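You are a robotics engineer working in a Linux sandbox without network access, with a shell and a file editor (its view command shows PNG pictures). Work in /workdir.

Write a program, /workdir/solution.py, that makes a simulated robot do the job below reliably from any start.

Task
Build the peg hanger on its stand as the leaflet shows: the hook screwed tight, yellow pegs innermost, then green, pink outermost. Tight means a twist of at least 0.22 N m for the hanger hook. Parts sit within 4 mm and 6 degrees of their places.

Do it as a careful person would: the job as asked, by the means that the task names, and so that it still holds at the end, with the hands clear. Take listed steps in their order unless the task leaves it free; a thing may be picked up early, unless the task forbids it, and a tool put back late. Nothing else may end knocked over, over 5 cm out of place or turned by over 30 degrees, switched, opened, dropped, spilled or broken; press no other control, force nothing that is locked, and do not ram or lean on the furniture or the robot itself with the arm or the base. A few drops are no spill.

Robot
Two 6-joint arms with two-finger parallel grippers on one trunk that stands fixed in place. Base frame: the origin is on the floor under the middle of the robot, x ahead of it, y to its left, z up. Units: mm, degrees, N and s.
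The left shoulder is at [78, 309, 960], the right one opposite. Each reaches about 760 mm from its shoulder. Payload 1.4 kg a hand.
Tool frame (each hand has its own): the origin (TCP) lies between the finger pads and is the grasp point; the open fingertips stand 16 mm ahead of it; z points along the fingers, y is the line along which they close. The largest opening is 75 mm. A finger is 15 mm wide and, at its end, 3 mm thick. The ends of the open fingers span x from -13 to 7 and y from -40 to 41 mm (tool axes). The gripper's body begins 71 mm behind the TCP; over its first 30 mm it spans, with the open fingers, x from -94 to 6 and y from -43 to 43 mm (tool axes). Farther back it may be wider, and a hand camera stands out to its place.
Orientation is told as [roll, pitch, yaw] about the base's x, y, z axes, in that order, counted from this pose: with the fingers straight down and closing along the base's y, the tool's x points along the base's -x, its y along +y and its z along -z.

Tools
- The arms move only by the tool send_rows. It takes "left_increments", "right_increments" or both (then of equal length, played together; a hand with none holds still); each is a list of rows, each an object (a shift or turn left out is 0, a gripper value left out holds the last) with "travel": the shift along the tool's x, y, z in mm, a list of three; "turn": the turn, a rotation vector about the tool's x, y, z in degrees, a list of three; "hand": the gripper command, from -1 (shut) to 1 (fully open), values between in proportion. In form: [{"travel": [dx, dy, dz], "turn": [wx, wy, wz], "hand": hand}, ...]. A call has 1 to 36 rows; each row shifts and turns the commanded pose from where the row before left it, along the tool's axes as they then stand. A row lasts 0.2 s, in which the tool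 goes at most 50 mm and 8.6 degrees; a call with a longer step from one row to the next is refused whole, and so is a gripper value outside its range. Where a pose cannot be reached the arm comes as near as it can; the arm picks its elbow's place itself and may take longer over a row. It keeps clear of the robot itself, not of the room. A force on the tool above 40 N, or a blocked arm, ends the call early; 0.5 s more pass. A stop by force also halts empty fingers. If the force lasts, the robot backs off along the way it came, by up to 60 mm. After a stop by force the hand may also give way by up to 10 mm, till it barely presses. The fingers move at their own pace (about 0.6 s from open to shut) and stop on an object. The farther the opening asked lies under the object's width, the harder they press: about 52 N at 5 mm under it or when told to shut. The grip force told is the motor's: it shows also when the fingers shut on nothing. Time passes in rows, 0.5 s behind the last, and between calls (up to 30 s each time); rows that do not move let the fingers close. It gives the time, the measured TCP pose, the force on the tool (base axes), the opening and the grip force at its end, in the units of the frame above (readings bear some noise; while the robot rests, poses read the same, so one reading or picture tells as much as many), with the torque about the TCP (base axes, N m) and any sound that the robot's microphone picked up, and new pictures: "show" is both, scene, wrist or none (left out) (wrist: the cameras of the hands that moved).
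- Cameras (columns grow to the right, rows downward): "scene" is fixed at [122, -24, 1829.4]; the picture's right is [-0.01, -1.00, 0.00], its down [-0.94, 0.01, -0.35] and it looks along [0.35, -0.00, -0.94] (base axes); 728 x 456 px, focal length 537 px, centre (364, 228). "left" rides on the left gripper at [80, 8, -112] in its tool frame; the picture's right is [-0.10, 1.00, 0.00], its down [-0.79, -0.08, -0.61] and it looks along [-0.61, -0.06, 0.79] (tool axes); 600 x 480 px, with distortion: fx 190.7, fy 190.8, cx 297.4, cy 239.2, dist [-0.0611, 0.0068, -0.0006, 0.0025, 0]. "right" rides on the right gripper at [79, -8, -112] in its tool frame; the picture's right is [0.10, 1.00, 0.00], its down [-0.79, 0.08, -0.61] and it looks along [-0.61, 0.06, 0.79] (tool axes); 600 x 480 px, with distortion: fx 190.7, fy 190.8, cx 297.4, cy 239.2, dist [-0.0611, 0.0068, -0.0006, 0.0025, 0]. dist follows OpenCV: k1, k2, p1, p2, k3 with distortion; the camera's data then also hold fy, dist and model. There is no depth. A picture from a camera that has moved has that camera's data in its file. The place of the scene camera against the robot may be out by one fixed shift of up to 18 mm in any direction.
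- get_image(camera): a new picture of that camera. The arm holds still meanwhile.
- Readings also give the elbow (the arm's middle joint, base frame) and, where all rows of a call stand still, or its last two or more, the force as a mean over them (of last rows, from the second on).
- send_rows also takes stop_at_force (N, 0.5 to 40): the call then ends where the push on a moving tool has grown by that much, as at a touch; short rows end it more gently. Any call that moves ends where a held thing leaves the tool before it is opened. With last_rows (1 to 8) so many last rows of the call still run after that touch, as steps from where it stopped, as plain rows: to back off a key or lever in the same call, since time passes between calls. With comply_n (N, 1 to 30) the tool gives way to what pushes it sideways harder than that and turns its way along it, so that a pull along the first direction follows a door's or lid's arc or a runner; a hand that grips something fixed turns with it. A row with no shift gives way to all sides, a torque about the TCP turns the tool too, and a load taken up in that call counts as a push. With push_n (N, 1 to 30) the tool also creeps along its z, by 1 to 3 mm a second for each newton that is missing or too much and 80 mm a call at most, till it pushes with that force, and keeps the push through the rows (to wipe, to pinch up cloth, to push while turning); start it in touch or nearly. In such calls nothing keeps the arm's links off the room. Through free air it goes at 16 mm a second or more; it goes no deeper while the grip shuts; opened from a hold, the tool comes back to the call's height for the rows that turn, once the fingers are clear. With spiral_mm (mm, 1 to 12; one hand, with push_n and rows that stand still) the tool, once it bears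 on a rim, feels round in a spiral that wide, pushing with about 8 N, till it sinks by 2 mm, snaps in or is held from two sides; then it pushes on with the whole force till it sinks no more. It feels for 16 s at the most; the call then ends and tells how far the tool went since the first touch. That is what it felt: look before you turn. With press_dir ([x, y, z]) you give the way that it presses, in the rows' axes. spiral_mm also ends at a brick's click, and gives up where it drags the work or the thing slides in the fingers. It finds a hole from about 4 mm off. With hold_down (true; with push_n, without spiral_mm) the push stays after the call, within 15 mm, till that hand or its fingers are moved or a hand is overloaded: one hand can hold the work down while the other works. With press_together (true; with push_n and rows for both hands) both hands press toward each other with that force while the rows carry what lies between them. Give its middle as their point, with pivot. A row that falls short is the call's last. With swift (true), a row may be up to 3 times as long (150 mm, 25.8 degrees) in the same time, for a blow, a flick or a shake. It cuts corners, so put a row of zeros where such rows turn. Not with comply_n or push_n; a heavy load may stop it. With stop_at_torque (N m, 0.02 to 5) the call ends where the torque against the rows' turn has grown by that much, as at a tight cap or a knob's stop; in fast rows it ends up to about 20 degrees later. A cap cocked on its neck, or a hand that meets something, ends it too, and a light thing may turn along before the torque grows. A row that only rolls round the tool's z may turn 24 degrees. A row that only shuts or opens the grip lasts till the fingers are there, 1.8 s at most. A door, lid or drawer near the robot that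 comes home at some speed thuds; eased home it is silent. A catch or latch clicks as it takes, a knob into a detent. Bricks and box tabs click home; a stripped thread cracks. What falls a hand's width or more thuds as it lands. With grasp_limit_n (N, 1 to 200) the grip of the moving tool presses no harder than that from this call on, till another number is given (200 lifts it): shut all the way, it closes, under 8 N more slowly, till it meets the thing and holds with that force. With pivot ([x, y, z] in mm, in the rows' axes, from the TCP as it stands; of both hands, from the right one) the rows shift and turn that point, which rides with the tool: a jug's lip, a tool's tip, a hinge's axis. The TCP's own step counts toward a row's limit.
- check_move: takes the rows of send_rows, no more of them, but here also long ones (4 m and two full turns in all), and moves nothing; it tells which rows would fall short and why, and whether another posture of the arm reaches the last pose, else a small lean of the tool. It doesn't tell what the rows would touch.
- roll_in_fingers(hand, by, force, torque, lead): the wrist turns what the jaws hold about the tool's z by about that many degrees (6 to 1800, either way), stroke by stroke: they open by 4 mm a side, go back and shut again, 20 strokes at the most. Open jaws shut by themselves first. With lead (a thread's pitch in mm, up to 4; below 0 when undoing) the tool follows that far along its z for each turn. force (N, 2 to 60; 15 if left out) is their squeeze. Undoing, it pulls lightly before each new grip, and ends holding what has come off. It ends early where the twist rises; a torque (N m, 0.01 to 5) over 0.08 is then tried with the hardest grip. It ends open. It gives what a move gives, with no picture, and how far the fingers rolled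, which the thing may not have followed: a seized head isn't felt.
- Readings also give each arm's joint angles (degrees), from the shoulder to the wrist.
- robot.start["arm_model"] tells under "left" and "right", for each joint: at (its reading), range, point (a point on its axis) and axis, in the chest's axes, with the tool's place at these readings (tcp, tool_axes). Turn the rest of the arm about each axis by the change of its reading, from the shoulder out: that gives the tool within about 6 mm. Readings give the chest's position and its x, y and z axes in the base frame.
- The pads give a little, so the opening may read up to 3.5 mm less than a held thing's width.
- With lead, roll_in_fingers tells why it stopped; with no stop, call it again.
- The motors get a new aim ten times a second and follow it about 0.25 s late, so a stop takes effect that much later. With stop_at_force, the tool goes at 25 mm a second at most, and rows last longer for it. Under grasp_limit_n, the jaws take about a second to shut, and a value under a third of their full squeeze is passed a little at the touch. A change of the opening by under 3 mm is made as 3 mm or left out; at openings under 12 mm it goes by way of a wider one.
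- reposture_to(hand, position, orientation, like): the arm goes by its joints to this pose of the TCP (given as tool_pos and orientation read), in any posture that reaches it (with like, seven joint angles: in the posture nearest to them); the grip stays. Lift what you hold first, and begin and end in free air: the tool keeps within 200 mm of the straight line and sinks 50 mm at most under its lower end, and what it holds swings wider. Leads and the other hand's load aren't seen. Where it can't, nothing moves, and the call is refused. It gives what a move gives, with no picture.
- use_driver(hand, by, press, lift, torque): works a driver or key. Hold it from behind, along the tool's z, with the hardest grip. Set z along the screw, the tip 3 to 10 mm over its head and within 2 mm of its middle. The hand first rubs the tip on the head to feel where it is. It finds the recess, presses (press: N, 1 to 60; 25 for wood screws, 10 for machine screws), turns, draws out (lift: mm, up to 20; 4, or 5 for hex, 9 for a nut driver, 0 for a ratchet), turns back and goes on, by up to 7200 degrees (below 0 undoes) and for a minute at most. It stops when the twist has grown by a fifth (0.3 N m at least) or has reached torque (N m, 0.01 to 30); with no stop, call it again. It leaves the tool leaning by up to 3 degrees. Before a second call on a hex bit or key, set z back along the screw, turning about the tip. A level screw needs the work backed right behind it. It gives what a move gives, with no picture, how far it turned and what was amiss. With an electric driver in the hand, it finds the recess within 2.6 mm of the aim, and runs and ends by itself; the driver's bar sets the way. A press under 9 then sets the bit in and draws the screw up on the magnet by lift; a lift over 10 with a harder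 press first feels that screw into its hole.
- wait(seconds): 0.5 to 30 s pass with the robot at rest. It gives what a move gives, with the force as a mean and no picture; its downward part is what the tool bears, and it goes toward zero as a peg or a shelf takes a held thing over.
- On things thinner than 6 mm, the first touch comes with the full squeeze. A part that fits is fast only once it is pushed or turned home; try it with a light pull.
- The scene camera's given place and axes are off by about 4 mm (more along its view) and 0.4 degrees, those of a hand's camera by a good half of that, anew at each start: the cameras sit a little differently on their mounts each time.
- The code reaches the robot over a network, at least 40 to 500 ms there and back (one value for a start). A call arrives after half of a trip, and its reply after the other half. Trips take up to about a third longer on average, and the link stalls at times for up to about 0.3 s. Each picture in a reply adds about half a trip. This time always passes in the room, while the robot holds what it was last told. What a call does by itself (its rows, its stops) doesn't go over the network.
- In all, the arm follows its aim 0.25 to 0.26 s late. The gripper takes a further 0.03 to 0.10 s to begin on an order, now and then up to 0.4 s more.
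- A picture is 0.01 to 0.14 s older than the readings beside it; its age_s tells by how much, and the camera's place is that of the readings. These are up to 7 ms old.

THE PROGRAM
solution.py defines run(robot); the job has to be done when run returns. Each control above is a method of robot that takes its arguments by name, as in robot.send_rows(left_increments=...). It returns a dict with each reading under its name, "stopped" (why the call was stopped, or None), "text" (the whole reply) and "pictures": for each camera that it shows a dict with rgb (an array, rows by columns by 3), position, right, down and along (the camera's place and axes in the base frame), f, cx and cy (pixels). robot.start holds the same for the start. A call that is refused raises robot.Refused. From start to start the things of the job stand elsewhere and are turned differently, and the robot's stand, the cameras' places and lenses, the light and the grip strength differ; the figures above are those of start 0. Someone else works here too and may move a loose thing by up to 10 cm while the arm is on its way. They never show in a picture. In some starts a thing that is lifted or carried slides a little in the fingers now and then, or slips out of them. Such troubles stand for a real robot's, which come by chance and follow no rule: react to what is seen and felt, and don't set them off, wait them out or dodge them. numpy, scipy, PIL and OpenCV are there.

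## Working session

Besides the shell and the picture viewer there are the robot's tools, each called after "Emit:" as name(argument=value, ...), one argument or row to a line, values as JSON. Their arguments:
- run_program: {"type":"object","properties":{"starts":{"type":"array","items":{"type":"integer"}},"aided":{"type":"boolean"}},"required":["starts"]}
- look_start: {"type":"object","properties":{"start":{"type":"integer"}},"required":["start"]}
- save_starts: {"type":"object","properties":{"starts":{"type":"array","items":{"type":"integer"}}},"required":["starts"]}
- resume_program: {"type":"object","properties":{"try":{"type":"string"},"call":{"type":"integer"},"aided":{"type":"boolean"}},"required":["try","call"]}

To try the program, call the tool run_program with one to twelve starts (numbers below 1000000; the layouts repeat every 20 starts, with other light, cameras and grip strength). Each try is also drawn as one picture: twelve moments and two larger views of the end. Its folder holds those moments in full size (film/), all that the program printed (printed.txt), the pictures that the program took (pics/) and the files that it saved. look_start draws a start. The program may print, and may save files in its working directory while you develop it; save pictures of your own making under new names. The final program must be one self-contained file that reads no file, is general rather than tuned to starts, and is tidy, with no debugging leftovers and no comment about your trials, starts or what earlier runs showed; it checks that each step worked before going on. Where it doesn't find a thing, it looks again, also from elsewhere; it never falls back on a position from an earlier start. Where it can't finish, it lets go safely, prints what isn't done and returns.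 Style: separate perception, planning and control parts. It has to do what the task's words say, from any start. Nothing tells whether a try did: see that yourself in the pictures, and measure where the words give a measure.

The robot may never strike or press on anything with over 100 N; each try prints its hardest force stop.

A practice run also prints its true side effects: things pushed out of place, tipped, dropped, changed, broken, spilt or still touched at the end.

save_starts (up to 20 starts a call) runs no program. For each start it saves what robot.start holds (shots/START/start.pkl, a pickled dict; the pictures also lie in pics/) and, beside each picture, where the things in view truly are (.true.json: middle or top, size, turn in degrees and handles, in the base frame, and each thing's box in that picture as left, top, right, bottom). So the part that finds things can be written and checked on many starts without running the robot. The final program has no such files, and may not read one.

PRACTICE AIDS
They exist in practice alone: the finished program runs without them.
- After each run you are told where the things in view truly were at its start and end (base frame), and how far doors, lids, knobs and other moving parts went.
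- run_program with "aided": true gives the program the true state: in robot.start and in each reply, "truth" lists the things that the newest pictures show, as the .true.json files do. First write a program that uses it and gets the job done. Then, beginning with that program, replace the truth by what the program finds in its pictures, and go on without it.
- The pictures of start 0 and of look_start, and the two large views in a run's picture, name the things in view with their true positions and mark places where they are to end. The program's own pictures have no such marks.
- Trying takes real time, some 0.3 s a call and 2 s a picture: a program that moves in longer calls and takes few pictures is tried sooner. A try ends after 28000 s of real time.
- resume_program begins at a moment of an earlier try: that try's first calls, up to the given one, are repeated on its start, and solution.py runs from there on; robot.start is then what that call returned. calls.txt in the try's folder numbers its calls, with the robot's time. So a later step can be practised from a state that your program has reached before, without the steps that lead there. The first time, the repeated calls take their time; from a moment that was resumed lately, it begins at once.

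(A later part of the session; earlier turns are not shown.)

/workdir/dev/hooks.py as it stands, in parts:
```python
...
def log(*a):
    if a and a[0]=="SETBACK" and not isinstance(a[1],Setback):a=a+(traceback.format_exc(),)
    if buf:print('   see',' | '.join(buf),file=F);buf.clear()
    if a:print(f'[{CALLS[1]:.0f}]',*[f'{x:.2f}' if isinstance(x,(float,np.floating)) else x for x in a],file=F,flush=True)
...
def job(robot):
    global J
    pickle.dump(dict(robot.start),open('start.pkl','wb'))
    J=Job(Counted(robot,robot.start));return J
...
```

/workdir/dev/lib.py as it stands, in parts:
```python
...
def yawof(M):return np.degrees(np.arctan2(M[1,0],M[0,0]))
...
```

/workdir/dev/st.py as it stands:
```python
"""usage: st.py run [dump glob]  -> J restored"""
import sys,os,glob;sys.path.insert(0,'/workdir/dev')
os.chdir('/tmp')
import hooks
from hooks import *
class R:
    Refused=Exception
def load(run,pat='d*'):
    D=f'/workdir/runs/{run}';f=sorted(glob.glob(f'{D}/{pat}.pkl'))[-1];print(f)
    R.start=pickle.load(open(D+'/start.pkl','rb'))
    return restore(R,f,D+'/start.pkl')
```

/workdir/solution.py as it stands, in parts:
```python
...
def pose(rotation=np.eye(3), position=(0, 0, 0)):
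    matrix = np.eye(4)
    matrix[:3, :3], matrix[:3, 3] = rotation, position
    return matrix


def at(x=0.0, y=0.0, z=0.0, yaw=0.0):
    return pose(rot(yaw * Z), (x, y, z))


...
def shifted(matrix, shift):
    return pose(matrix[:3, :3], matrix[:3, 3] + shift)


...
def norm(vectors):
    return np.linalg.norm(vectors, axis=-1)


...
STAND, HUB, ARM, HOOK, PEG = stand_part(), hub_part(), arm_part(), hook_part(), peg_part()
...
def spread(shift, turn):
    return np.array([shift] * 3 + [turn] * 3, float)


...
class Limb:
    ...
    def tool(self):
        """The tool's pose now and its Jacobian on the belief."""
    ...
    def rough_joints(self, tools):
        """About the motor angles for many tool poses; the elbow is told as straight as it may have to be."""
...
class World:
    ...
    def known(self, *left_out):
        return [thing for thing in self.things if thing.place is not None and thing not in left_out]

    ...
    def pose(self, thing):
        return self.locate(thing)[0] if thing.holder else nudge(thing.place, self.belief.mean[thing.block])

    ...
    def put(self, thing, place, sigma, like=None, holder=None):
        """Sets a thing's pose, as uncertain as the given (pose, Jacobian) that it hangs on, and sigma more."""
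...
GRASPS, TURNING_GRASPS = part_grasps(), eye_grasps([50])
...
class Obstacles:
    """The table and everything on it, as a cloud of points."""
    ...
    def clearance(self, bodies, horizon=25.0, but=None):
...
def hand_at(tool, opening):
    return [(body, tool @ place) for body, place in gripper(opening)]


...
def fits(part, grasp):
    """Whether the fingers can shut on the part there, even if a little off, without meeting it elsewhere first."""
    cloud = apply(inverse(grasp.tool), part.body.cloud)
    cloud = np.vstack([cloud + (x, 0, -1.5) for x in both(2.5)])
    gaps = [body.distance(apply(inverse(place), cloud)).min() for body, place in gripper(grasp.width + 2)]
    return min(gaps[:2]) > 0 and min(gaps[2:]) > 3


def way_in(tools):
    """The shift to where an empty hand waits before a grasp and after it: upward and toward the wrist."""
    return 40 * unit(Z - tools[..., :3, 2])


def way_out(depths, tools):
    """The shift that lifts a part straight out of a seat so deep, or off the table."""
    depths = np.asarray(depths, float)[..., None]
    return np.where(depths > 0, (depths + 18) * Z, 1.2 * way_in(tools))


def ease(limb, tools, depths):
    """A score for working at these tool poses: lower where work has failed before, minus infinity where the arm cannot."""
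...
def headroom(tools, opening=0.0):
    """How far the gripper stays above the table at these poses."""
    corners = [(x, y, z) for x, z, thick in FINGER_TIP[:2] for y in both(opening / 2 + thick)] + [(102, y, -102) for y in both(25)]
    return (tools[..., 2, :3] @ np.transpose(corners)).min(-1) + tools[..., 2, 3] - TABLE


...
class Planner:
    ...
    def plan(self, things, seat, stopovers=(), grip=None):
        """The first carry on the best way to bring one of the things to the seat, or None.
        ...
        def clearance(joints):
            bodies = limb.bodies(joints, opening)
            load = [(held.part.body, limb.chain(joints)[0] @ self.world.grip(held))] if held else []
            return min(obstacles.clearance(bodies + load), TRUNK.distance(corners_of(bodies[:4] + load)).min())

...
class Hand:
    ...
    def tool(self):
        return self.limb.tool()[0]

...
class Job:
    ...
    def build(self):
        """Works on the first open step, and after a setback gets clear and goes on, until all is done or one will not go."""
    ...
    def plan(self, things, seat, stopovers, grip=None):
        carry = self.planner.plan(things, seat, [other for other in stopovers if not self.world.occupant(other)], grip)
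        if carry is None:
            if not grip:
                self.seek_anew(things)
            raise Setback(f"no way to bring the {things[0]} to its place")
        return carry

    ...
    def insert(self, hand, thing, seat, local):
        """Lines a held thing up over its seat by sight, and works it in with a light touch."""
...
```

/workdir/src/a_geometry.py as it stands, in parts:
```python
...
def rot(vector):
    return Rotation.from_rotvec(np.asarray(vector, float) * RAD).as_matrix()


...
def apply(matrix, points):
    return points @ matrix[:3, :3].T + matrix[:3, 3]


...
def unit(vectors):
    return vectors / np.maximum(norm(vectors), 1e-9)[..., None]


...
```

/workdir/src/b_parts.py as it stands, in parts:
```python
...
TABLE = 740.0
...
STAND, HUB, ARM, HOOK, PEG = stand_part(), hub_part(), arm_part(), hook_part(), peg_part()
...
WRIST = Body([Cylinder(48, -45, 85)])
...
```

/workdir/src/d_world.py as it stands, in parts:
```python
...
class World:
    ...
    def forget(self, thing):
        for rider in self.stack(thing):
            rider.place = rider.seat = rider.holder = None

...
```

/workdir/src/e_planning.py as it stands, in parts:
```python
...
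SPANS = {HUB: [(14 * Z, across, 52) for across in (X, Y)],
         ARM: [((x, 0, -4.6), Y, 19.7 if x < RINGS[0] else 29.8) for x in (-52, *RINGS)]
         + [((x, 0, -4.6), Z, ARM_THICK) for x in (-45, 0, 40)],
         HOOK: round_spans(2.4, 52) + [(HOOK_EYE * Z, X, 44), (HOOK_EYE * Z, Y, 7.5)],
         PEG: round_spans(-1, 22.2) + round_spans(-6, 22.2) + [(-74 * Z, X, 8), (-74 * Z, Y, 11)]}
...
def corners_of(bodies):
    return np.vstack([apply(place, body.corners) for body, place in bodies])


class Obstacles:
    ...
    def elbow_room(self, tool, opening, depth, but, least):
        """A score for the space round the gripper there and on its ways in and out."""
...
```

View /workdir/runs/047_start162/film.png

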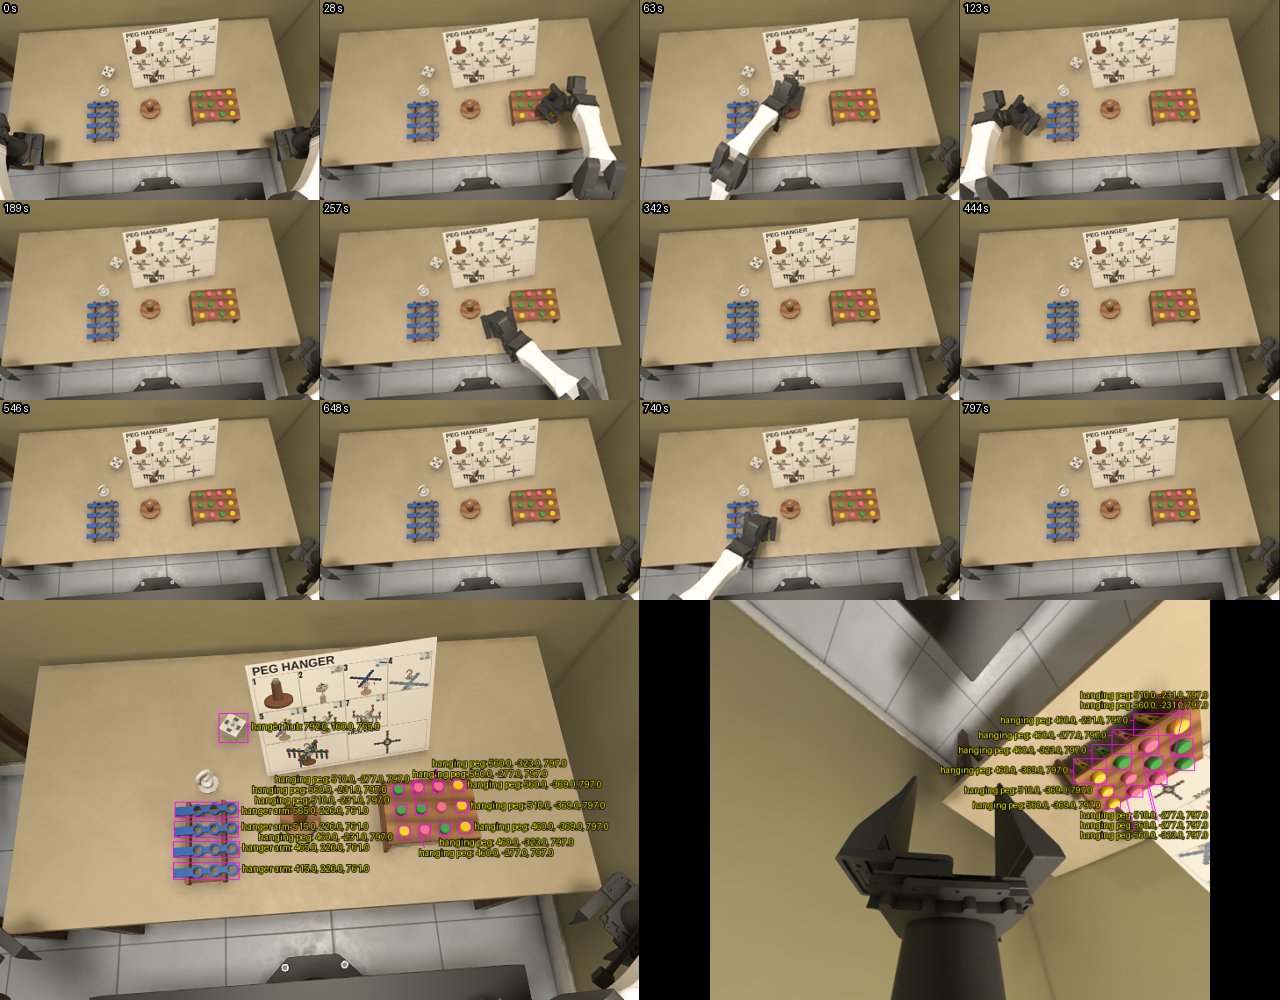

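```bash
cd /workdir; head -60 runs/047_start162/calls.txt | cut -c1-160; ls runs/047_start162 runs/047_start162/pics | head -60
```

```text
1 0.1 s get_image
2 7.2 s reposture_to
3 11.9 s send_rows
4 12.7 s reposture_to
5 17.1 s send_rows
6 17.3 s get_image
7 22.9 s send_rows
8 23.0 s get_image
9 28.2 s send_rows
10 28.3 s get_image
11 33.7 s send_rows
12 33.8 s get_image
13 41.8 s send_rows
14 47.5 s send_rows
15 47.6 s get_image
16 52.6 s send_rows
17 52.8 s get_image
18 58.3 s send_rows
19 58.6 s get_image
20 63.4 s send_rows
21 63.5 s get_image
22 67.5 s send_rows
23 67.7 s get_image
24 74.1 s send_rows
25 74.2 s get_image
26 76.6 s send_rows
27 78.3 s send_rows
28 87.6 s send_rows
29 88.4 s send_rows
30 88.5 s get_image
31 94.5 s send_rows
32 94.6 s get_image
33 99.5 s send_rows
34 99.6 s get_image
35 104.9 s send_rows
36 105.0 s get_image
37 112.6 s send_rows
38 118.3 s send_rows
39 118.4 s get_image
40 123.5 s send_rows
41 123.6 s get_image
42 129.2 s send_rows
43 129.3 s get_image
44 138.2 s send_rows
45 138.3 s get_image
46 144.6 s send_rows
47 144.7 s get_image
48 149.6 s send_rows
49 149.8 s get_image
50 155.0 s send_rows
51 155.1 s get_image
52 162.8 s send_rows
53 168.5 s send_rows
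54 168.6 s get_image
55 173.7 s send_rows
56 173.8 s get_image
57 179.5 s send_rows
58 179.7 s get_image
59 189.1 s send_rows
60 189.3 s get_image
runs/047_start162:
calls.txt
film
film.png
pics
printed.txt
solution.py

runs/047_start162/pics:
000_left.json
000_left.png
000_right.json
000_right.png
000_scene.json
000_scene.png
001_scene.json
001_scene.png
008_scene.json
008_scene.png
011_right.json
011_right.png
014_right.json
014_right.png
017_right.json
017_right.png
022_left.json
022_left.png
025_left.json
025_left.png
028_left.json
028_left.png
031_left.json
031_left.png
033_left.json
033_left.png
036_left.json
036_left.png
042_scene.json
042_scene.png
045_right.json
045_right.png
047_right.json
047_right.png
051_right.json
051_right.png
055_left.json
055_left.png
058_left.json
058_left.png
060_left.json
060_left.png
063_scene.json
063_scene.png
065_right.json
065_right.png
068_right.json
068_right.png
070_right.json
070_right.png
074_left.json
```

```bash
cd /workdir; cat > dev/hubonly.py <<'E'
import sys;sys.path.insert(0,'/workdir/dev')
import hooks
from hooks import *
def run(robot):
    J=job(robot)
    def steps(s=J.steps):
        out=list(s())[:2];out[1].goes=4;return out
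    J.steps=steps
    try:J.build()
    except Exception:log(traceback.format_exc());print(traceback.format_exc())
    log('END')
E
cp dev/hubonly.py solution.py
```

```text
(no output)
```

Emit:
run_program(
  starts=[162],
)

```text
start 162: the program ran to its end; ended at 150 s after 57 calls; force stops 0; side effects: none; picture: runs/048_start162/film.png
truly, at the start (base frame, mm): hanger hub middle [744.0, 202.0, 765.0], turned -117.0 degrees; hanger arm middle [415.0, 226.0, 761.0], turned -90.0 degrees; hanger arm middle [465.0, 226.0, 761.0], turned -90.0 degrees; hanger arm middle [515.0, 226.0, 761.0], turned -90.0 degrees; hanger arm middle [565.0, 226.0, 761.0], turned -90.0 degrees; hanging peg middle [510.0, -369.0, 797.0], turned -90.0 degrees; hanging peg middle [460.0, -231.0, 797.0], turned -90.0 degrees; hanging peg middle [460.0, -369.0, 797.0], turned -90.0 degrees; hanging peg middle [560.0, -369.0, 797.0], turned -90.0 degrees; hanging peg middle [460.0, -323.0, 797.0], turned -90.0 degrees; hanging peg middle [510.0, -277.0, 797.0], turned -90.0 degrees; hanging peg middle [560.0, -231.0, 797.0], turned -90.0 degrees; hanging peg middle [510.0, -231.0, 797.0], turned -90.0 degrees; hanging peg middle [560.0, -277.0, 797.0], turned -90.0 degrees; hanging peg middle [560.0, -323.0, 797.0], turned -90.0 degrees; hanging peg middle [460.0, -277.0, 797.0], turned -90.0 degrees
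truly, at the end (base frame, mm): hanger hub middle [535.0, 0.0, 850.0], turned -135.0 degrees; hanger arm middle [415.0, 226.0, 761.0], turned -90.0 degrees; hanger arm middle [465.0, 226.0, 761.0], turned -90.0 degrees; hanger arm middle [515.0, 226.0, 761.0], turned -90.0 degrees; hanger arm middle [565.0, 226.0, 761.0], turned -90.0 degrees; hanging peg middle [510.0, -369.0, 797.0], turned -90.0 degrees; hanging peg middle [460.0, -231.0, 797.0], turned -90.0 degrees; hanging peg middle [460.0, -369.0, 797.0], turned -90.0 degrees; hanging peg middle [560.0, -369.0, 797.0], turned -90.0 degrees; hanging peg middle [460.0, -323.0, 797.0], turned -90.0 degrees; hanging peg middle [510.0, -277.0, 797.0], turned -90.0 degrees; hanging peg middle [560.0, -231.0, 797.0], turned -90.0 degrees; hanging peg middle [510.0, -231.0, 797.0], turned -90.0 degrees; hanging peg middle [560.0, -277.0, 797.0], turned -90.0 degrees; hanging peg middle [560.0, -323.0, 797.0], turned -90.0 degrees; hanging peg middle [460.0, -277.0, 797.0], turned -90.0 degrees
```

```bash
cd /workdir; grep -vE "  miss|   see" runs/048_start162/log.txt | cut -c1-200; ls runs/048_start162 | grep ^d0
```

```text
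[0] DUMP d0000_find_the_parts_1 call 0 real 0 cpu 1
[0] JUDGE yellow peg [ 0.23  0.29 -0.01] 0.11 True
[0] JUDGE green peg [-0.35 -0.18 -0.01] 0.30 True
[0] JUDGE pink peg [ 0.17  0.39 -0.01] 0.50 True
[0] JUDGE yellow peg [0.31 0.01 0.02] 0.10 True
[0] JUDGE yellow peg [0.16 0.15 0.  ] 0.12 True
[0] JUDGE pink peg [-0.18  0.33 -0.03] 0.44 True
[0] JUDGE green peg [-0.32 -0.05 -0.  ] 0.59 True
[0] JUDGE green peg [-0.3  -0.34  0.  ] 0.39 True
[0] JUDGE yellow peg [-0.17  0.23 -0.02] 0.24 True
[0] JUDGE pink peg [ 0.08  0.2  -0.01] 0.12 True
[0] JUDGE pink peg [0.3  0.08 0.02] 0.15 True
[0] JUDGE green peg [-0.15 -0.45  0.01] 0.27 True
[23] fingers right [ 0.99  0.17  0.43  0.24  0.03 -0.14] 0.98
[29] fingers right [ 0.91  0.03  0.4   0.19 -0.   -0.15] 0.92
[34] fingers right [ 1.01  0.14  0.45  0.24  0.01 -0.17] 1.00
[48] fingers left [-1.42  0.24 -0.98 -0.05 -0.11 -0.01] 0.97
[53] fingers left [-1.43  0.25 -1.29 -0.04 -0.11 -0.01] 0.98
[59] fingers left [-1.34  0.21 -1.   -0.1  -0.13  0.03] 0.97
[64] STAND [530.42  -0.43 739.86] 44.04
[68] STAND [530.59  -0.54 739.85] 44.05
[68] DUMP d0023_put_the_hub_on_the_stand_1 call 23 real 29 cpu 13
[68] PLAN white hub left -5.68 9.40 [738.4  201.58 739.25] [531.31  -0.65 825.35] True [ 0.56 -0.58 -0.59]
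[75] pick [ 25.32 -10.73 -48.1   -0.19  -0.42   0.12] [ 1.    0.02 -0.13 -0.08  0.01 -0.09]
[80] pick [ 1.28  1.2  -7.45 -0.17 -0.28  0.44] [ 0.5   0.04 -0.14 -0.   -0.04  0.17]
[86] pick [-0.48  0.19 -1.16 -0.01  0.29  0.14] [ 0.65  0.02 -0.12  0.08  0.06  0.29]
[89] shut 8.40 9.40
[92] grip [ 0.73  0.35  1.04 -0.48 -0.52 -0.67]
[106] hover [-3.64 -0.88 17.75] [ 0.55  1.08 -0.15]
[112] hover [-2.8   0.59 17.06] [0.83 1.22 0.09]
[119] hover [-3.72 -0.05 17.74] [ 0.85  1.31 -0.1 ]
[125] hover [-0.91  1.67 20.46] [0.8  0.88 0.15]
[129] sink 0 [ 0.5  -0.52  8.22] [0.44 0.66 0.04] [-0.   -0.    0.01  0.01  0.01 -0.01]
[132] sink 0 [ 0.35 -0.71  1.7 ] [0.56 0.59 0.03] [-0.    0.    0.02  0.    0.    0.02]
[140] PLACED white hub [ 0.43 -0.14  0.47  0.14  0.04  0.97]
[140] JUDGE white hub [ 0.21 -0.23  0.4 ] 0.09 True
[150] END
d0000_find_the_parts_1.pkl
d0023_put_the_hub_on_the_stand_1.pkl
```

```bash
cd /workdir; cp solution_046.py solution.py; cat > dev/n16.py <<'E'
import sys;sys.path.insert(0,'/workdir/dev')
from st import *
import time
J=load('048_start162','d0023*');W=J.world;P=J.planner
for t in W.known():print(t,W.pose(t)[:3,3].round(),yawof(W.pose(t)).round()) if t.part is not PEG else None
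th=J.hub;p=W.pose(th);W.put(th,at(p[0,3]+48,p[1,3]-42,p[2,3],yawof(p)-6),spread(1,1))
t=time.time();c=P.plan([th],J.tenon);print(c,time.time()-t)
place=W.pose(th);O=Obstacles(W);L=W.limbs['left'];print(L.linkage.base,L.linkage.limits,norm((place[:3,3]-L.linkage.base)[:2]))
G=GRASPS[HUB];T=np.array([place@g.tool for g in G]);e=ease(L,T,0);q=L.rough_joints(T)
room=L.linkage.room(q)
for k in np.argsort(-room)[:30]:
    g=G[k];t0=T[k]
    shifts=[0*Z,0.6*way_in(t0)]+[s*way_out(0,t0) for s in (0.5,1)]
    B=[hand_at(shifted(t0,s),g.opening) for s in shifts]
    print(g.width,g.tool[:3,3].round(),t0[:3,2].round(2),q[k].round(),room[k].round(1),e[k].round(1),fits(HUB,g),np.array([round(O.clearance(h[:2],5,th),1) for h in B]),np.array([round(O.clearance(h[2:],15,th),1) for h in B]),headroom(t0,g.opening).round(1))
E
python3 dev/n16.py
```

```text
/workdir/runs/048_start162/d0023_put_the_hub_on_the_stand_1.pkl
white leaflet [ 669. -133.  744.] 6.0
wood rack [ 505. -300.  740.] -0.0
wood stand [531.  -1. 740.] 44.0
white hub [738. 202. 739.] -27.0
white hook [639. 227. 739.] -54.0
wood rails [486. 225. 740.] -90.0
blue arm [461. 225. 777.] -90.0
blue arm [511. 225. 776.] -90.0
blue arm [411. 225. 777.] -90.0
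blue arm [560. 225. 776.] -90.0
None 1.6418201923370361
[ 60.   300.18 919.1 ] [[-148.  173.]
 [ -88.  118.]
 [  28.  175.]
 [ -88.   88.]
 [   2.  178.]
 [-118.  118.]] 739.8772171663454
9.4 [-7. -4. 42.] [ 0.99 -0.06 -0.09] [ 13.  85.  49. -44. 100.   4.] 21.0 -inf True [5 5 5 5] [-51.5 -33.8 -33.8 -16.1] -51.9
9.4 [-7. -4. 41.] [ 1.   -0.06  0.  ] [ 14.  88.  48. -51. 100.   3.] 20.2 -inf True [5 5 5 5] [-61.9 -44.9 -44.9 -27.9] -61.9
9.4 [-7. -4. 42.] [ 0.98 -0.06 -0.17] [ 13.  83.  48. -36. 100.   4.] 19.6 -0.5 True [5 5 5 5] [-40.5 -22.1 -22.1  -3.7] -41.2
9.4 [-7. -4. 40.] [ 0.99 -0.06  0.09] [ 14.  92.  45. -57. 100.   2.] 17.1 -inf True [5 5 5 5] [-74.  -57.8 -57.8 -41.6] -71.0
9.4 [-7. -4. 43.] [ 0.96 -0.06 -0.26] [ 13.  82.  44. -27. 100.   5.] 15.8 -0.5 True [5 5 5 5] [-28.8  -9.8  -9.8   5.4] -29.9
9.4 [-11.  -4.  51.] [ 0.91 -0.22 -0.34] [ 11.  79.  42. -18.  88.   2.] 14.3 -0.4 True [5 5 5 5] [-10.6  -4.   -4.    8.4] -11.1
9.4 [-10.  -6.  51.] [ 0.94 -0.06 -0.34] [ 13.  80.  41. -17.  99.   6.] 12.9 -0.5 True [5 5 5 5] [-9.7 10.  10.   7.1] -11.1
52 [-20.   0.  17.] [ 0.83 -0.55 -0.09] [  4.  92.  41. -42.  61.  -0.] 12.5 -inf True [5 5 5 5] [-76.5 -58.8 -58.8 -41.1] -76.8
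52 [-20.   0.  17.] [ 0.82 -0.54 -0.17] [  4.  89.  40. -33.  62.  -3.] 12.2 -0.8 True [5 5 5 5] [-65.6 -47.2 -47.2 -28.9] -66.3
9.4 [-8. -3. 49.] [ 0.91 -0.22 -0.34] [ 11.  81.  40. -17.  88.   2.] 11.7 -0.6 True [5 5 5 5] [-11.8  -4.1  -4.1   7. ] -12.5
9.4 [-7. -4. 40.] [ 0.98 -0.06  0.17] [ 14.  97.  39. -62. 100.   1.] 11.0 -inf False [5 5 5 5] [-85.3 -69.9 -69.9 -54.4] -79.4
9.4 [-11.  -4.  51.] [ 0.9  -0.22 -0.37] [ 11.  80.  39. -14.  88.   2.] 10.6 -0.8 True [5 5 5 5] [-6.6 -2.9 -2.9  6.6] -6.0
9.4 [-8. -4. 49.] [ 0.94 -0.06 -0.34] [ 13.  81.  38. -16.  99.   6.] 10.2 -1.0 True [5 5 5 5] [-11.1   8.5   8.5  10.1] -12.5
9.4 [-11.  -2.  51.] [ 0.86 -0.37 -0.34] [  8.  81.  38. -15.  76.  -3.] 9.9 -1.0 True [5 5 5 5] [-13.4 -11.3 -11.3 -11.8] -11.1
52 [-20.   0.  16.] [ 0.83 -0.55  0.  ] [  4.  95.  38. -49.  61.   3.] 9.8 -inf True [5 5 5 5] [-86.7 -69.7 -69.7 -52.7] -86.7
52 [-20.   0.  18.] [ 0.81 -0.53 -0.26] [  5.  88.  37. -24.  63.  -5.] 9.0 -1.4 True [5 5 5 5] [-54.1 -35.1 -35.1 -16. ] -55.2
9.4 [-10.  -6.  51.] [ 0.93 -0.06 -0.37] [ 13.  81.  37. -13.  99.   6.] 9.0 -1.2 True [5 5 5 5] [-4.6  9.5  9.5 12.8] -6.0
9.4 [-7. -4. 44.] [ 0.94 -0.06 -0.34] [ 13.  82.  37. -16.  99.   6.] 8.6 -1.3 True [5 5 5 5] [-16.6   3.    3.    6.9] -18.0
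9.4 [-8.  0. 42.] [ 0.83 -0.55 -0.09] [  5.  90.  36. -37.  62.  -0.] 8.4 -inf True [5 5 5 5] [-51.5 -33.8 -33.8 -16.1] -51.9
9.4 [-8. -3. 50.] [ 0.9  -0.22 -0.37] [ 11.  81.  36. -13.  88.   2.] 7.6 -1.5 True [5 5 5 5] [-7.4 -4.  -4.   6.5] -7.6
9.4 [-9. -2. 49.] [ 0.86 -0.37 -0.34] [  8.  82.  35. -14.  76.  -3.] 6.8 -1.8 True [5 5 5 5] [-13.5 -12.3 -12.3 -11.8] -12.5
9.4 [-8.  0. 41.] [ 0.83 -0.55  0.  ] [  5.  93.  35. -44.  61.   3.] 6.7 -inf True [5 5 5 5] [-61.9 -44.9 -44.9 -27.9] -61.9
9.4 [-8.  0. 42.] [ 0.82 -0.54 -0.17] [  5.  88.  35. -28.  62.  -3.] 6.7 -2.1 True [5 5 5 5] [-40.5 -22.1 -22.1  -6.7] -41.2
9.4 [-8. -4. 50.] [ 0.93 -0.06 -0.37] [ 13.  82.  34. -12.  99.   6.] 5.8 -2.0 True [5 5 5 5] [-6.1 11.3 11.3 12.3] -7.6
9.4 [-11.  -4.  51.] [ 0.89 -0.21 -0.41] [11. 81. 34. -9. 88.  1.] 5.7 -1.9 True [5 5 5 5] [-4.1  0.1  0.1  5.2] -1.0
9.4 [-11.  -2.  51.] [ 0.85 -0.37 -0.37] [  8.  82.  33. -11.  76.  -3.] 5.4 -2.1 True [5 5 5 5] [-12.9 -11.  -11.  -10.4] -6.0
9.4 [-9. -7. 51.] [ 0.93  0.11 -0.34] [ 16.  83.  32. -12. 111.  11.] 4.4 -2.4 True [5 5 5 5] [-9.7 10.  10.   6.4] -11.1
9.4 [-10.  -6.  51.] [ 0.91 -0.05 -0.41] [13. 82. 32. -8. 99.  7.] 3.7 -2.4 True [5 5 5 5] [ 0.6 10.2 10.2 15. ] -1.0
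52 [-20.   0.  16.] [ 0.83 -0.55  0.09] [  4. 101.  31. -54.  61.   6.] 2.9 -inf True [3.9 5.  5.  5. ] [-98.6 -82.4 -82.4 -66.2] -95.7
9.4 [-8. -3. 50.] [ 0.89 -0.21 -0.41] [11. 82. 30. -8. 88.  1.] 1.9 -inf True [5 5 5 5] [-4.1 -1.2 -1.2  4.3] -2.6
```

```bash
cd /workdir; ls -d runs/*/ | wc -l; for d in runs/0[2-4]*_start*; do [ -f $d/log.txt ] && grep -E "SETBACK.*(has moved|not where it was)" $d/log.txt | head -2 | sed "s|^|$d |"; done | cut -c1-120 | tail -70; df -h /workdir | tail -1
```

```text
186
runs/025_start40 [1179] SETBACK the yellow peg is not where it was
runs/025_start40 [1403] SETBACK the green peg is not where it was
runs/025_start41 [83] SETBACK the white hub has moved
runs/025_start42 [201] SETBACK the blue arm has moved
runs/025_start42 [209] SETBACK the blue arm is not where it was
runs/025_start45 [180] SETBACK the blue arm is not where it was
runs/025_start45 [1300] SETBACK the yellow peg is not where it was
runs/026_start47 [348] SETBACK the blue arm has moved
runs/027_start58 [86] SETBACK the white hub is not where it was
runs/027_start58 [124] SETBACK the white hub is not where it was
runs/027_start63 [580] SETBACK the white hook has moved
runs/027_start65 [544] SETBACK the white hook is not where it was
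runs/027_start77 [72] SETBACK the white hub is not where it was
runs/027_start77 [79] SETBACK the white hub is not where it was
runs/028_start66 [90] SETBACK the white hub has moved
runs/028_start66 [554] SETBACK the white hook has moved
runs/028_start67 [75] SETBACK the white hub is not where it was
runs/028_start67 [581] SETBACK the white hook has moved
runs/028_start72 [80] SETBACK the white hub is not where it was
runs/028_start72 [658] SETBACK the white hook is not where it was
runs/028_start73 [554] SETBACK the white hook is not where it was
runs/029_start63 [165] SETBACK the blue arm has moved
runs/029_start63 [247] SETBACK the blue arm has moved
runs/029_start67 [567] SETBACK the white hook has moved
runs/029_start80 [582] SETBACK the white hook is not where it was
runs/029_start83 [133] SETBACK the blue arm has moved
runs/029_start83 [151] SETBACK the blue arm has moved
runs/029_start92 [74] SETBACK the white hub is not where it was
runs/030_start84 [1945] SETBACK the pink peg is not where it was
runs/030_start84 [1966] SETBACK the pink peg is not where it was
runs/032_start108 [516] SETBACK the white hook is not where it was
runs/032_start116 [614] SETBACK the white hook has moved
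runs/033_start118 [463] SETBACK the blue arm has moved
runs/033_start118 [471] SETBACK the blue arm is not where it was
runs/033_start120 [485] SETBACK the white hook has moved
runs/033_start122 [347] SETBACK the blue arm is not where it was
runs/033_start122 [431] SETBACK the blue arm is not where it was
runs/041_start2069 [81] SETBACK the white hub is not where it was
runs/041_start2079 [522] SETBACK the white hook has moved
runs/041_start2096 [94] SETBACK the white hub is not where it was
runs/041_start2096 [117] SETBACK the white hub is not where it was
runs/043_start145 [285] SETBACK the blue arm has moved
/dev/vda        252G   32G   50G  39% /
```

```bash
cd /workdir; for r in 025_start41 027_start58 027_start77 028_start67 028_start72 029_start92 041_start2069 041_start2096 029_start80 032_start108 027_start65 028_start73; do echo == $r; grep -E "PLAN white|FOUND white|SETBACK.*white" runs/$r/log.txt | cut -c1-125 | head -7; done
```

```text
== 025_start41
[66] PLAN white hub left -2.81 52 [717.93 248.17 739.96] [530.86   6.42 825.42] True [ 0.45 -0.46 -0.77]
[83] SETBACK the white hub has moved
[88] PLAN white hub left -3.16 52 [727.84 249.41 742.27] [531.81   6.8  825.46] True [ 0.45 -0.46 -0.77]
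[121] SETBACK no way to bring the white hub to its place
[121] SETBACK no way to bring the white hub to its place
[121] SETBACK no way to bring the white hub to its place
[121] SETBACK no way to bring the white hub to its place
== 027_start58
[80] PLAN white hub left -1.44 52 [627.24 245.47 739.97] [534.06  -5.73 825.39] True [ 0.34 -0.37 -0.87]
[86] SETBACK the white hub is not where it was
[108] FOUND white hub [627.78 249.24 740.  ] [ 0. -0.  1.] 101.95 
[108] PLAN white hub left -1.47 52 [627.78 249.24 740.  ] [534.44  -4.14 825.38] True [ 0.33 -0.37 -0.87]
[124] SETBACK the white hub is not where it was
[145] FOUND white hub [628.69 250.47 739.96] [0. 0. 1.] 17.20 
[145] PLAN white hub left -1.47 52 [628.69 250.47 739.96] [534.47  -3.8  825.4 ] True [ 0.33 -0.37 -0.87]
== 027_start77
[66] PLAN white hub left -6.14 9.40 [773.02 175.82 740.  ] [526.27  -5.67 825.19] True [ 0.49 -0.73 -0.47]
[72] FOUND white hub [773.45 177.25 739.93] [0. 0. 1.] 1.40 
[72] SETBACK the white hub is not where it was
[76] PLAN white hub left -6.14 9.40 [773.45 177.25 739.93] [526.19  -5.75 825.21] True [ 0.49 -0.73 -0.47]
[79] SETBACK the white hub is not where it was
[92] FOUND white hub [772.44 175.38 740.  ] [0. 0. 1.] 0.97 
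[92] PLAN white hub left -6.10 9.40 [772.44 175.38 740.  ] [525.94  -6.09 825.19] True [ 0.49 -0.74 -0.47]
== 028_start67
[67] PLAN white hub left -1.55 52 [649.23 203.81 739.98] [520.39   8.58 825.12] True [ 0.46 -0.45 -0.77]
[75] SETBACK the white hub is not where it was
[89] FOUND white hub [652.03 204.59 740.02] [-0. -0.  1.] -50.58 
[89] PLAN white hub left -1.58 52 [652.03 204.59 740.02] [522.47   8.66 825.2 ] True [ 0.46 -0.45 -0.77]
[571] PLAN white hook left -1.66 44 [737.55 242.23 738.53] [521.38   8.83 875.12] True [ 0.73  0.21 -0.66]
[581] SETBACK the white hook has moved
[586] PLAN white hook left -1.93 44 [747.74 242.01 736.23] [521.29   8.91 875.08] True [ 0.78  0.23 -0.59]
== 028_start72
[74] PLAN white hub left -1.34 52 [652.13 261.99 739.92] [532.9   -3.68 825.34] True [ 0.37 -0.43 -0.82]
[80] FOUND white hub [628.83 351.35 739.85] [0. 0. 1.] -19.28 
[80] SETBACK the white hub is not where it was
[85] PLAN white hub left -1.30 52 [628.83 351.35 739.85] [533.01  -3.69 825.26] True [ 0.32 -0.38 -0.87]
[651] PLAN white hook left -2.10 44 [750.76 311.01 739.98] [532.8   -2.86 875.  ] True [ 0.79  0.2  -0.58]
[658] SETBACK the white hook is not where it was
[672] FOUND white hook [750.69 311.24 739.99] [-0. -0.  1.] -88.29 
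== 029_start92
[69] PLAN white hub left -1.30 52 [647.83 268.79 739.8 ] [531.76   2.34 825.34] True [ 0.34 -0.36 -0.87]
[74] FOUND white hub [605.65 197.31 739.93] [-0. -0.  1.] -12.57 
[74] SETBACK the white hub is not where it was
[79] PLAN white hub left -1.30 52 [605.65 197.31 739.93] [532.17   2.28 825.28] True [ 0.34 -0.36 -0.87]
[440] PLAN white hook left -2.16 44 [746.89 317.49 739.72] [532.9    0.93 874.82] True [ 0.8   0.18 -0.58]
== 041_start2069
[75] PLAN white hub left -4.44 9.40 [715.04 236.22 739.49] [532.18  -1.83 825.5 ] True [ 0.67 -0.2  -0.71]
[81] FOUND white hub [666.39 307.77 739.9 ] [0. 0. 1.] 66.81 
[81] SETBACK the white hub is not where it was
[86] PLAN white hub left -3.42 9.40 [666.39 307.77 739.9 ] [532.19  -1.85 825.51] True [ 0.54 -0.16 -0.82]
[582] PLAN white hook left -0.90 44 [677.92 373.14 739.46] [532.68  -0.29 875.28] True [ 0.63 -0.   -0.77]
== 041_start2096
[88] PLAN white hub left -1.30 52 [548.26 135.38 740.  ] [533.62  -1.73 825.58] True [ 0.34 -0.36 -0.87]
[94] SETBACK the white hub is not where it was
[107] FOUND white hub [547.64 135.38 740.  ] [0. 0. 1.] 0.08 
[107] PLAN white hub left -1.30 52 [547.64 135.38 740.  ] [533.07  -1.72 825.58] True [ 0.35 -0.36 -0.87]
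[117] SETBACK the white hub is not where it was
[130] FOUND white hub [547.93 135.59 740.  ] [0. 0. 1.] 0.14 
[130] PLAN white hub left -1.30 52 [547.93 135.59 740.  ] [533.21  -1.65 825.66] True [ 0.4  -0.41 -0.82]
== 029_start80
[79] PLAN white hub left -1.30 52 [547.87 159.45 739.96] [533.15   1.9  825.3 ] True [ 0.34 -0.36 -0.87]
[576] PLAN white hook left -0.90 44 [664.6  238.54 739.87] [534.23   0.97 874.86] True [ 0.64 -0.01 -0.77]
[582] FOUND white hook [593.55 174.19 740.03] [0. 0. 1.] -105.24 
[582] SETBACK the white hook is not where it was
[587] PLAN white hook left -0.88 44 [593.55 174.19 740.03] [534.04   0.87 874.98] True [ 0.64 -0.01 -0.77]
== 032_start108
[72] PLAN white hub left -3.88 52 [692.64 228.43 739.25] [533.54   0.91 825.03] True [ 0.39 -0.42 -0.82]
[510] PLAN white hook left -0.60 7.50 [612.02 323.56 739.35] [536.76   1.37 874.81] True [ 0.64  0.   -0.77]
[516] FOUND white hook [600.38 237.26 739.92] [-0. -0.  1.] -60.99 
[516] SETBACK the white hook is not where it was
[520] PLAN white hook left -0.57 7.50 [600.38 237.26 739.92] [536.61   1.23 874.82] True [ 0.64  0.01 -0.77]
== 027_start65
[72] PLAN white hub left -1.30 52 [635.71 234.14 739.73] [521.45  -2.9  825.14] True [ 0.34 -0.36 -0.87]
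[538] PLAN white hook left -1.50 44 [703.17 326.19 738.68] [524.21  -1.14 874.57] True [ 0.74  0.19 -0.65]
[544] FOUND white hook [723.4  378.13 739.98] [0. 0. 1.] -119.80 
[544] SETBACK the white hook is not where it was
[550] PLAN white hook left -2.26 44 [723.4  378.13 739.98] [524.06  -1.11 874.67] True [ 0.75  0.43 -0.5 ]
== 028_start73
[77] PLAN white hub left -1.73 52 [676.37 236.43 739.87] [520.35  -2.22 825.35] True [ 0.39 -0.42 -0.82]
[545] PLAN white hook left -0.46 7.50 [556.64 381.15 740.07] [518.22  -2.87 875.07] True [ 0.57 -0.02 -0.82]
[554] FOUND white hook [585.4  317.86 739.93] [ 0. -0.  1.] -102.71 
[554] SETBACK the white hook is not where it was
[560] PLAN white hook left -0.75 44 [585.4  317.86 739.93] [518.21  -2.87 875.09] True [ 0.64 -0.02 -0.77]
```

```bash
cd /workdir; cat dev/n9.py | head -40; for f in dev/n{5,6,7,8,10,12}.py; do echo "## $f"; head -8 $f | cut -c1-170; done
```

```text
"""refits the right camera's views of 122 (and others) and prints mean qualities"""
import sys,glob;sys.path.insert(0,'/workdir/dev')
from lib import *
for D,cam in (('033_start122','right'),('033_start122','left'),('030_start94','right'),('033_start127','right')):
    Q={};n=0
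    for f in sorted(glob.glob(f'/workdir/runs/{D}/v*.pkl'))[:330]:
        if pickle.load(open(f,'rb'))['camera']!=cam:continue
        n+=1
        if n%2 and n>8:continue
        v,d=loadview(f)
        for i,(name,col,M,h,u) in enumerate(d['things']):
            if not u or name in('rails','leaflet') or norm(M[:3,3]-v.pose[:3,3])>330:continue
            fit=matcher_of(v,d,i).fit(M,np.diag(spread(1,1)**2))
            if fit and fit.seen>.45:Q.setdefault(name+'*'*h,[]).append(fit.quality)
        if n>90:break
    print(D,cam,{k:(len(q),*np.percentile(q,[15,50]).round(2).tolist()) for k,q in sorted(Q.items())})
## dev/n5.py
import sys;sys.path.insert(0,'/workdir/dev')
from lib import *
D='/workdir/runs/033_start118'
(v0,d0),(v1,d1)=loadview(D+'/v068.pkl'),loadview(D+'/v069.pkl')
arm=[t[2] for t in d0['things'] if t[0]=='arm' and t[2][2,3]<800][0]
a,b=d0['tools']['right'][0],d1['tools']['right'][0];op=d1['tools']['right'][1];print(op,d0['tools']['right'][1])
for s in np.linspace(0,1.1,12):
    T=nudge(a,s*between(a,b));L=inverse(arm)@T
## dev/n6.py
from st import *
J=load('033_start122','d0604*');W=J.world
for t in W.known():print(t,W.pose(t)[:3,3],round(yaw_of(W.pose(t))),bool(t.seat),t.home)
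for l in W.limbs.values():print(l.side,l.linkage.base,W.belief.mean[l.offsets],W.belief.mean[l.shift],W.belief.mean[l.footing],W.belief.mean[l.sag])
obs=Obstacles(W)
for seat in J.rings['yellow']:
    if W.occupant(seat):continue
    st=J.planner.stations(seat);print('seat',st[0].pose[:3,3])
## dev/n7.py
import sys,glob;sys.path.insert(0,'/workdir/dev')
from lib import *
rows=[]
for D in sorted(glob.glob('/workdir/shots/*')):
    S=pickle.load(open(D+'/start.pkl','rb'))
    for c,p in S['pictures'].items():
        v=View(c,p);im=p['rgb'].astype(np.float32)
        grid=np.stack(np.meshgrid(*np.linspace(*TABLE_AREA,70).T,[TABLE]),-1).reshape(-1,3);g=grid[v.shows(grid)]
## dev/n8.py
import sys,glob;sys.path.insert(0,'/workdir/dev')
from lib import *
ims=[]
for D in ('033_start122','030_start94','032_start108'):
    S=pickle.load(open(f'/workdir/runs/{D}/start.pkl','rb'))
    L=[S['pictures'][c]['rgb'] for c in('left','right')]+[loadview(f'/workdir/runs/{D}/v{n:03d}.pkl')[1]['rgb'] for n in (6,3)]
    print(D,[round(float(im.mean())) for im in L],S['right_tool_pos'],S['left_tool_pos'])
    ims+=[cv2.resize(im,(400,320),interpolation=cv2.INTER_AREA) for im in L]
## dev/n10.py
import sys,glob;sys.path.insert(0,'/workdir/dev')
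from lib import *
ims=[];fs=[]
for f in sorted(glob.glob('/workdir/runs/033_start122/v*.pkl')):
    d=pickle.load(open(f,'rb'))
    if d['camera']=='right' and any(h and n=='peg' for n,c,M,h,u in d['things']):fs.append(f)
print(len(fs))
C=dict(blue=(0,0,255),pink=(255,0,255),green=(0,255,0),yellow=(255,255,0),wood=(140,70,0),white=(255,255,255))
## dev/n12.py
"""table hue: first picture against later ones"""
import sys,glob;sys.path.insert(0,'/workdir/dev')
from lib import *
import lib
def old(v):
    grid = np.stack(np.meshgrid(*np.linspace(*TABLE_AREA, 70).T, [TABLE]), -1).reshape(-1, 3)
    colours = v.smooth[v.cells(grid[v.shows(grid)])]
    red, green, blue = np.log(colours + 4).T
```

```bash
cd /workdir; nproc; cat > dev/n17.py <<'E'
import sys;sys.path.insert(0,'/workdir/dev')
from st import *
import multiprocessing as mp
J=load('048_start162','d0023*');W=J.world;P=J.planner;L=W.limbs['left']
def ok(th,r,yaw,bearing=0):
    c=L.linkage.base*(1,1,0)+r*rot(bearing*Z)@X
    W.put(th,at(c[0],c[1],TABLE,yaw),spread(1,1));O=Obstacles(W);place=W.pose(th)
    G=GRASPS[th.part];T=np.array([place@g.tool for g in G]);e=ease(L,T,0)
    for k in np.flatnonzero(np.isfinite(e)&(headroom(T)>1.2)):
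        if fits(th.part,G[k]) and np.isfinite(O.elbow_room(T[k],G[k].opening,0,th,1.2)):return True
    return False
W.forget(J.hub);W.forget(J.hook)
for th,yaws in((J.hub,range(0,90,15)),(J.hook,range(0,360,15))):
    out=[]
    for yaw in yaws:
        r=690
        while ok(th,r+3,yaw):r+=3
        out.append(r)
    print(th,out);W.forget(th)
# reach of closed fingertips at a height, by tilt and roll
print(L.linkage.points.round(),L.linkage.tool[:3,3],W.belief.mean[L.offsets],W.belief.mean[L.shift])
for h in (5,28,45,70):
  for roll in (0,30,45,60,90):
    best=(0,)
    for tilt in range(40,91,2):
        R=rot((180-tilt)*Y)@rot(roll*Z)
        tool=pose(R,(700,300,TABLE+h))@at(0,0,-16)
        low=corners_of(hand_at(tool,0)[2:]+[(WRIST,tool@at(-44,0,-270))])[:,2].min()-TABLE
        if low<5:continue
        xs=np.arange(0,200,2);T=np.array([shifted(tool,x*X) for x in xs]);room=L.linkage.room(L.rough_joints(T))
        if (room>3.5).any():best=max(best,(640+xs[room>3.5].max(),tilt))
    print(h,roll,best)
E
python3 dev/n17.py
```

```text
2
/workdir/runs/048_start162/d0023_put_the_hub_on_the_stand_1.pkl
white hub [735, 735, 735, 735, 735, 735]
white hook [753, 744, 723, 720, 726, 732, 738, 732, 726, 720, 723, 744, 753, 744, 723, 720, 726, 732, 738, 732, 726, 720, 723, 744]
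[[  60.  300.  919.]
 [  80.  300.  960.]
 [  80.  300. 1224.]
 [ 325.  300. 1284.]
 [ 399.  300. 1284.]
 [ 434.  300. 1284.]] [ 565.34  300.18 1239.95] [-0.42  0.66  0.12  1.3  -0.75 -2.72] [ 5.72 -2.99  6.06]
5 0 (np.int64(696), 50)
5 30 (np.int64(700), 50)
5 45 (np.int64(716), 54)
5 60 (np.int64(734), 60)
5 90 (np.int64(744), 62)
28 0 (np.int64(722), 58)
28 30 (np.int64(724), 58)
28 45 (np.int64(738), 62)
28 60 (np.int64(752), 68)
28 90 (np.int64(758), 76)
45 0 (np.int64(740), 64)
45 30 (np.int64(742), 64)
45 45 (np.int64(752), 68)
45 60 (np.int64(762), 76)
45 90 (np.int64(762), 82)
70 0 (np.int64(762), 74)
70 30 (np.int64(762), 74)
70 45 (np.int64(770), 80)
70 60 (np.int64(770), 86)
70 90 (np.int64(768), 82)
```

```bash
cd /workdir; cat > dev/n18.py <<'E'
def level_scoops(part,place):
    floor = max(TABLE, apply(place, part.body.corners)[:, 2].min())
    for (point, across, width), side, tilt in itertools.product(SPANS[part], (-1, 1), range(-48, 49, 12)):
        y = side * place[:3, :3] @ across
        if abs(y[2]) < 0.6:
            y=unit(y*(1,1,0));z = rot(tilt * y) @ -Z
            tool = pose(np.c_[np.cross(y, z), y, z], apply(place, np.array(point))) @ at(1, 0, -9)
            lift = max(0, floor + 2.5 - TABLE - headroom(tool, width + 20))
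            if lift < 7:yield point,tilt,shifted(tool,lift*Z)
def options(J,th):
    W=J.world;O=Obstacles(W);out=[]
    for point,tilt,t in level_scoops(ARM,W.pose(th)):
        for L in W.limbs.values():
            e=ease(L,t[None],0)[0]
            if np.isfinite(e):out.append((e+O.elbow_room(t,36,0,th,1.2),L.side,point,tilt,t))
    return sorted(out,key=lambda o:-o[0])
E
cat > dev/n19.py <<'E'
import sys;sys.path.insert(0,'/workdir/dev')
from st import *
exec(open('/workdir/dev/n18.py').read())
for run,pat in(('045_start141','d0106*'),('033_start118','d0214*')):
    J=load(run,pat);th=next(a for a in J.arms if not a.seat)
    for o in options(J,th)[:8]:print(o[:4],o[4][:3,2])
E
python3 dev/n19.py; sed -n 195,206p runs/045_start141/calls.txt; head -3 runs/045_start141/calls.txt; grep DUMP runs/045_start141/log.txt | head -7
```

```text
/workdir/runs/045_start141/d0106_put_the_arms_into_the_hub_6.pkl
(np.float32(0.8), 'left', (-45, 0, -4.6), -24) [ 0.19 -0.36 -0.91]
(np.float32(0.8), 'left', (-45, 0, -4.6), -12) [ 0.1  -0.18 -0.98]
(np.float32(0.8), 'right', (-45, 0, -4.6), 12) [-0.1   0.18 -0.98]
(np.float32(0.8), 'right', (-45, 0, -4.6), 24) [-0.19  0.36 -0.91]
(np.float32(0.8), 'right', (-45, 0, -4.6), -24) [-0.19  0.36 -0.91]
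(np.float32(0.8), 'right', (-45, 0, -4.6), -12) [-0.1   0.18 -0.98]
(np.float32(0.8), 'right', (-45, 0, -4.6), 0) [ 0.  0. -1.]
(np.float32(0.8), 'left', (0, 0, -4.6), -24) [ 0.19 -0.36 -0.91]
/workdir/runs/033_start118/d0214_put_the_arms_into_the_hub_10.pkl
(np.float32(0.8), 'left', (-45, 0, -4.6), -24) [ 0.31 -0.26 -0.91]
(np.float32(0.8), 'right', (-45, 0, -4.6), -24) [ 0.31 -0.26 -0.91]
(np.float32(0.8), 'right', (-45, 0, -4.6), -12) [ 0.16 -0.13 -0.98]
(np.float32(0.8), 'right', (-45, 0, -4.6), 0) [ 0.  0. -1.]
(np.float32(0.8), 'right', (-45, 0, -4.6), 12) [-0.16  0.13 -0.98]
(np.float32(0.8), 'right', (-45, 0, -4.6), 24) [ 0.31 -0.26 -0.91]
(np.float32(0.8), 'left', (0, 0, -4.6), -24) [ 0.31 -0.26 -0.91]
(np.float32(0.8), 'right', (0, 0, -4.6), -24) [ 0.31 -0.26 -0.91]
195 553.1 s get_image
196 561.0 s send_rows
197 566.7 s send_rows
198 566.9 s get_image
199 572.1 s send_rows
200 572.3 s get_image
201 577.9 s send_rows
202 578.0 s get_image
203 588.4 s send_rows
204 588.5 s get_image
205 596.1 s send_rows
206 596.3 s get_image
1 0.1 s get_image
2 8.1 s reposture_to
3 15.0 s send_rows
[282] DUMP d0015_put_the_arms_into_the_hub_1 call 15 real 98 cpu 5
[344] DUMP d0035_put_the_arms_into_the_hub_2 call 35 real 127 cpu 12
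[410] DUMP d0060_put_the_arms_into_the_hub_3 call 60 real 158 cpu 15
[471] DUMP d0076_put_the_arms_into_the_hub_4 call 76 real 188 cpu 29
[524] DUMP d0091_put_the_arms_into_the_hub_5 call 91 real 212 cpu 37
[578] DUMP d0106_put_the_arms_into_the_hub_6 call 106 real 233 cpu 45
[632] DUMP d0121_put_the_arms_into_the_hub_7 call 121 real 253 cpu 53
```

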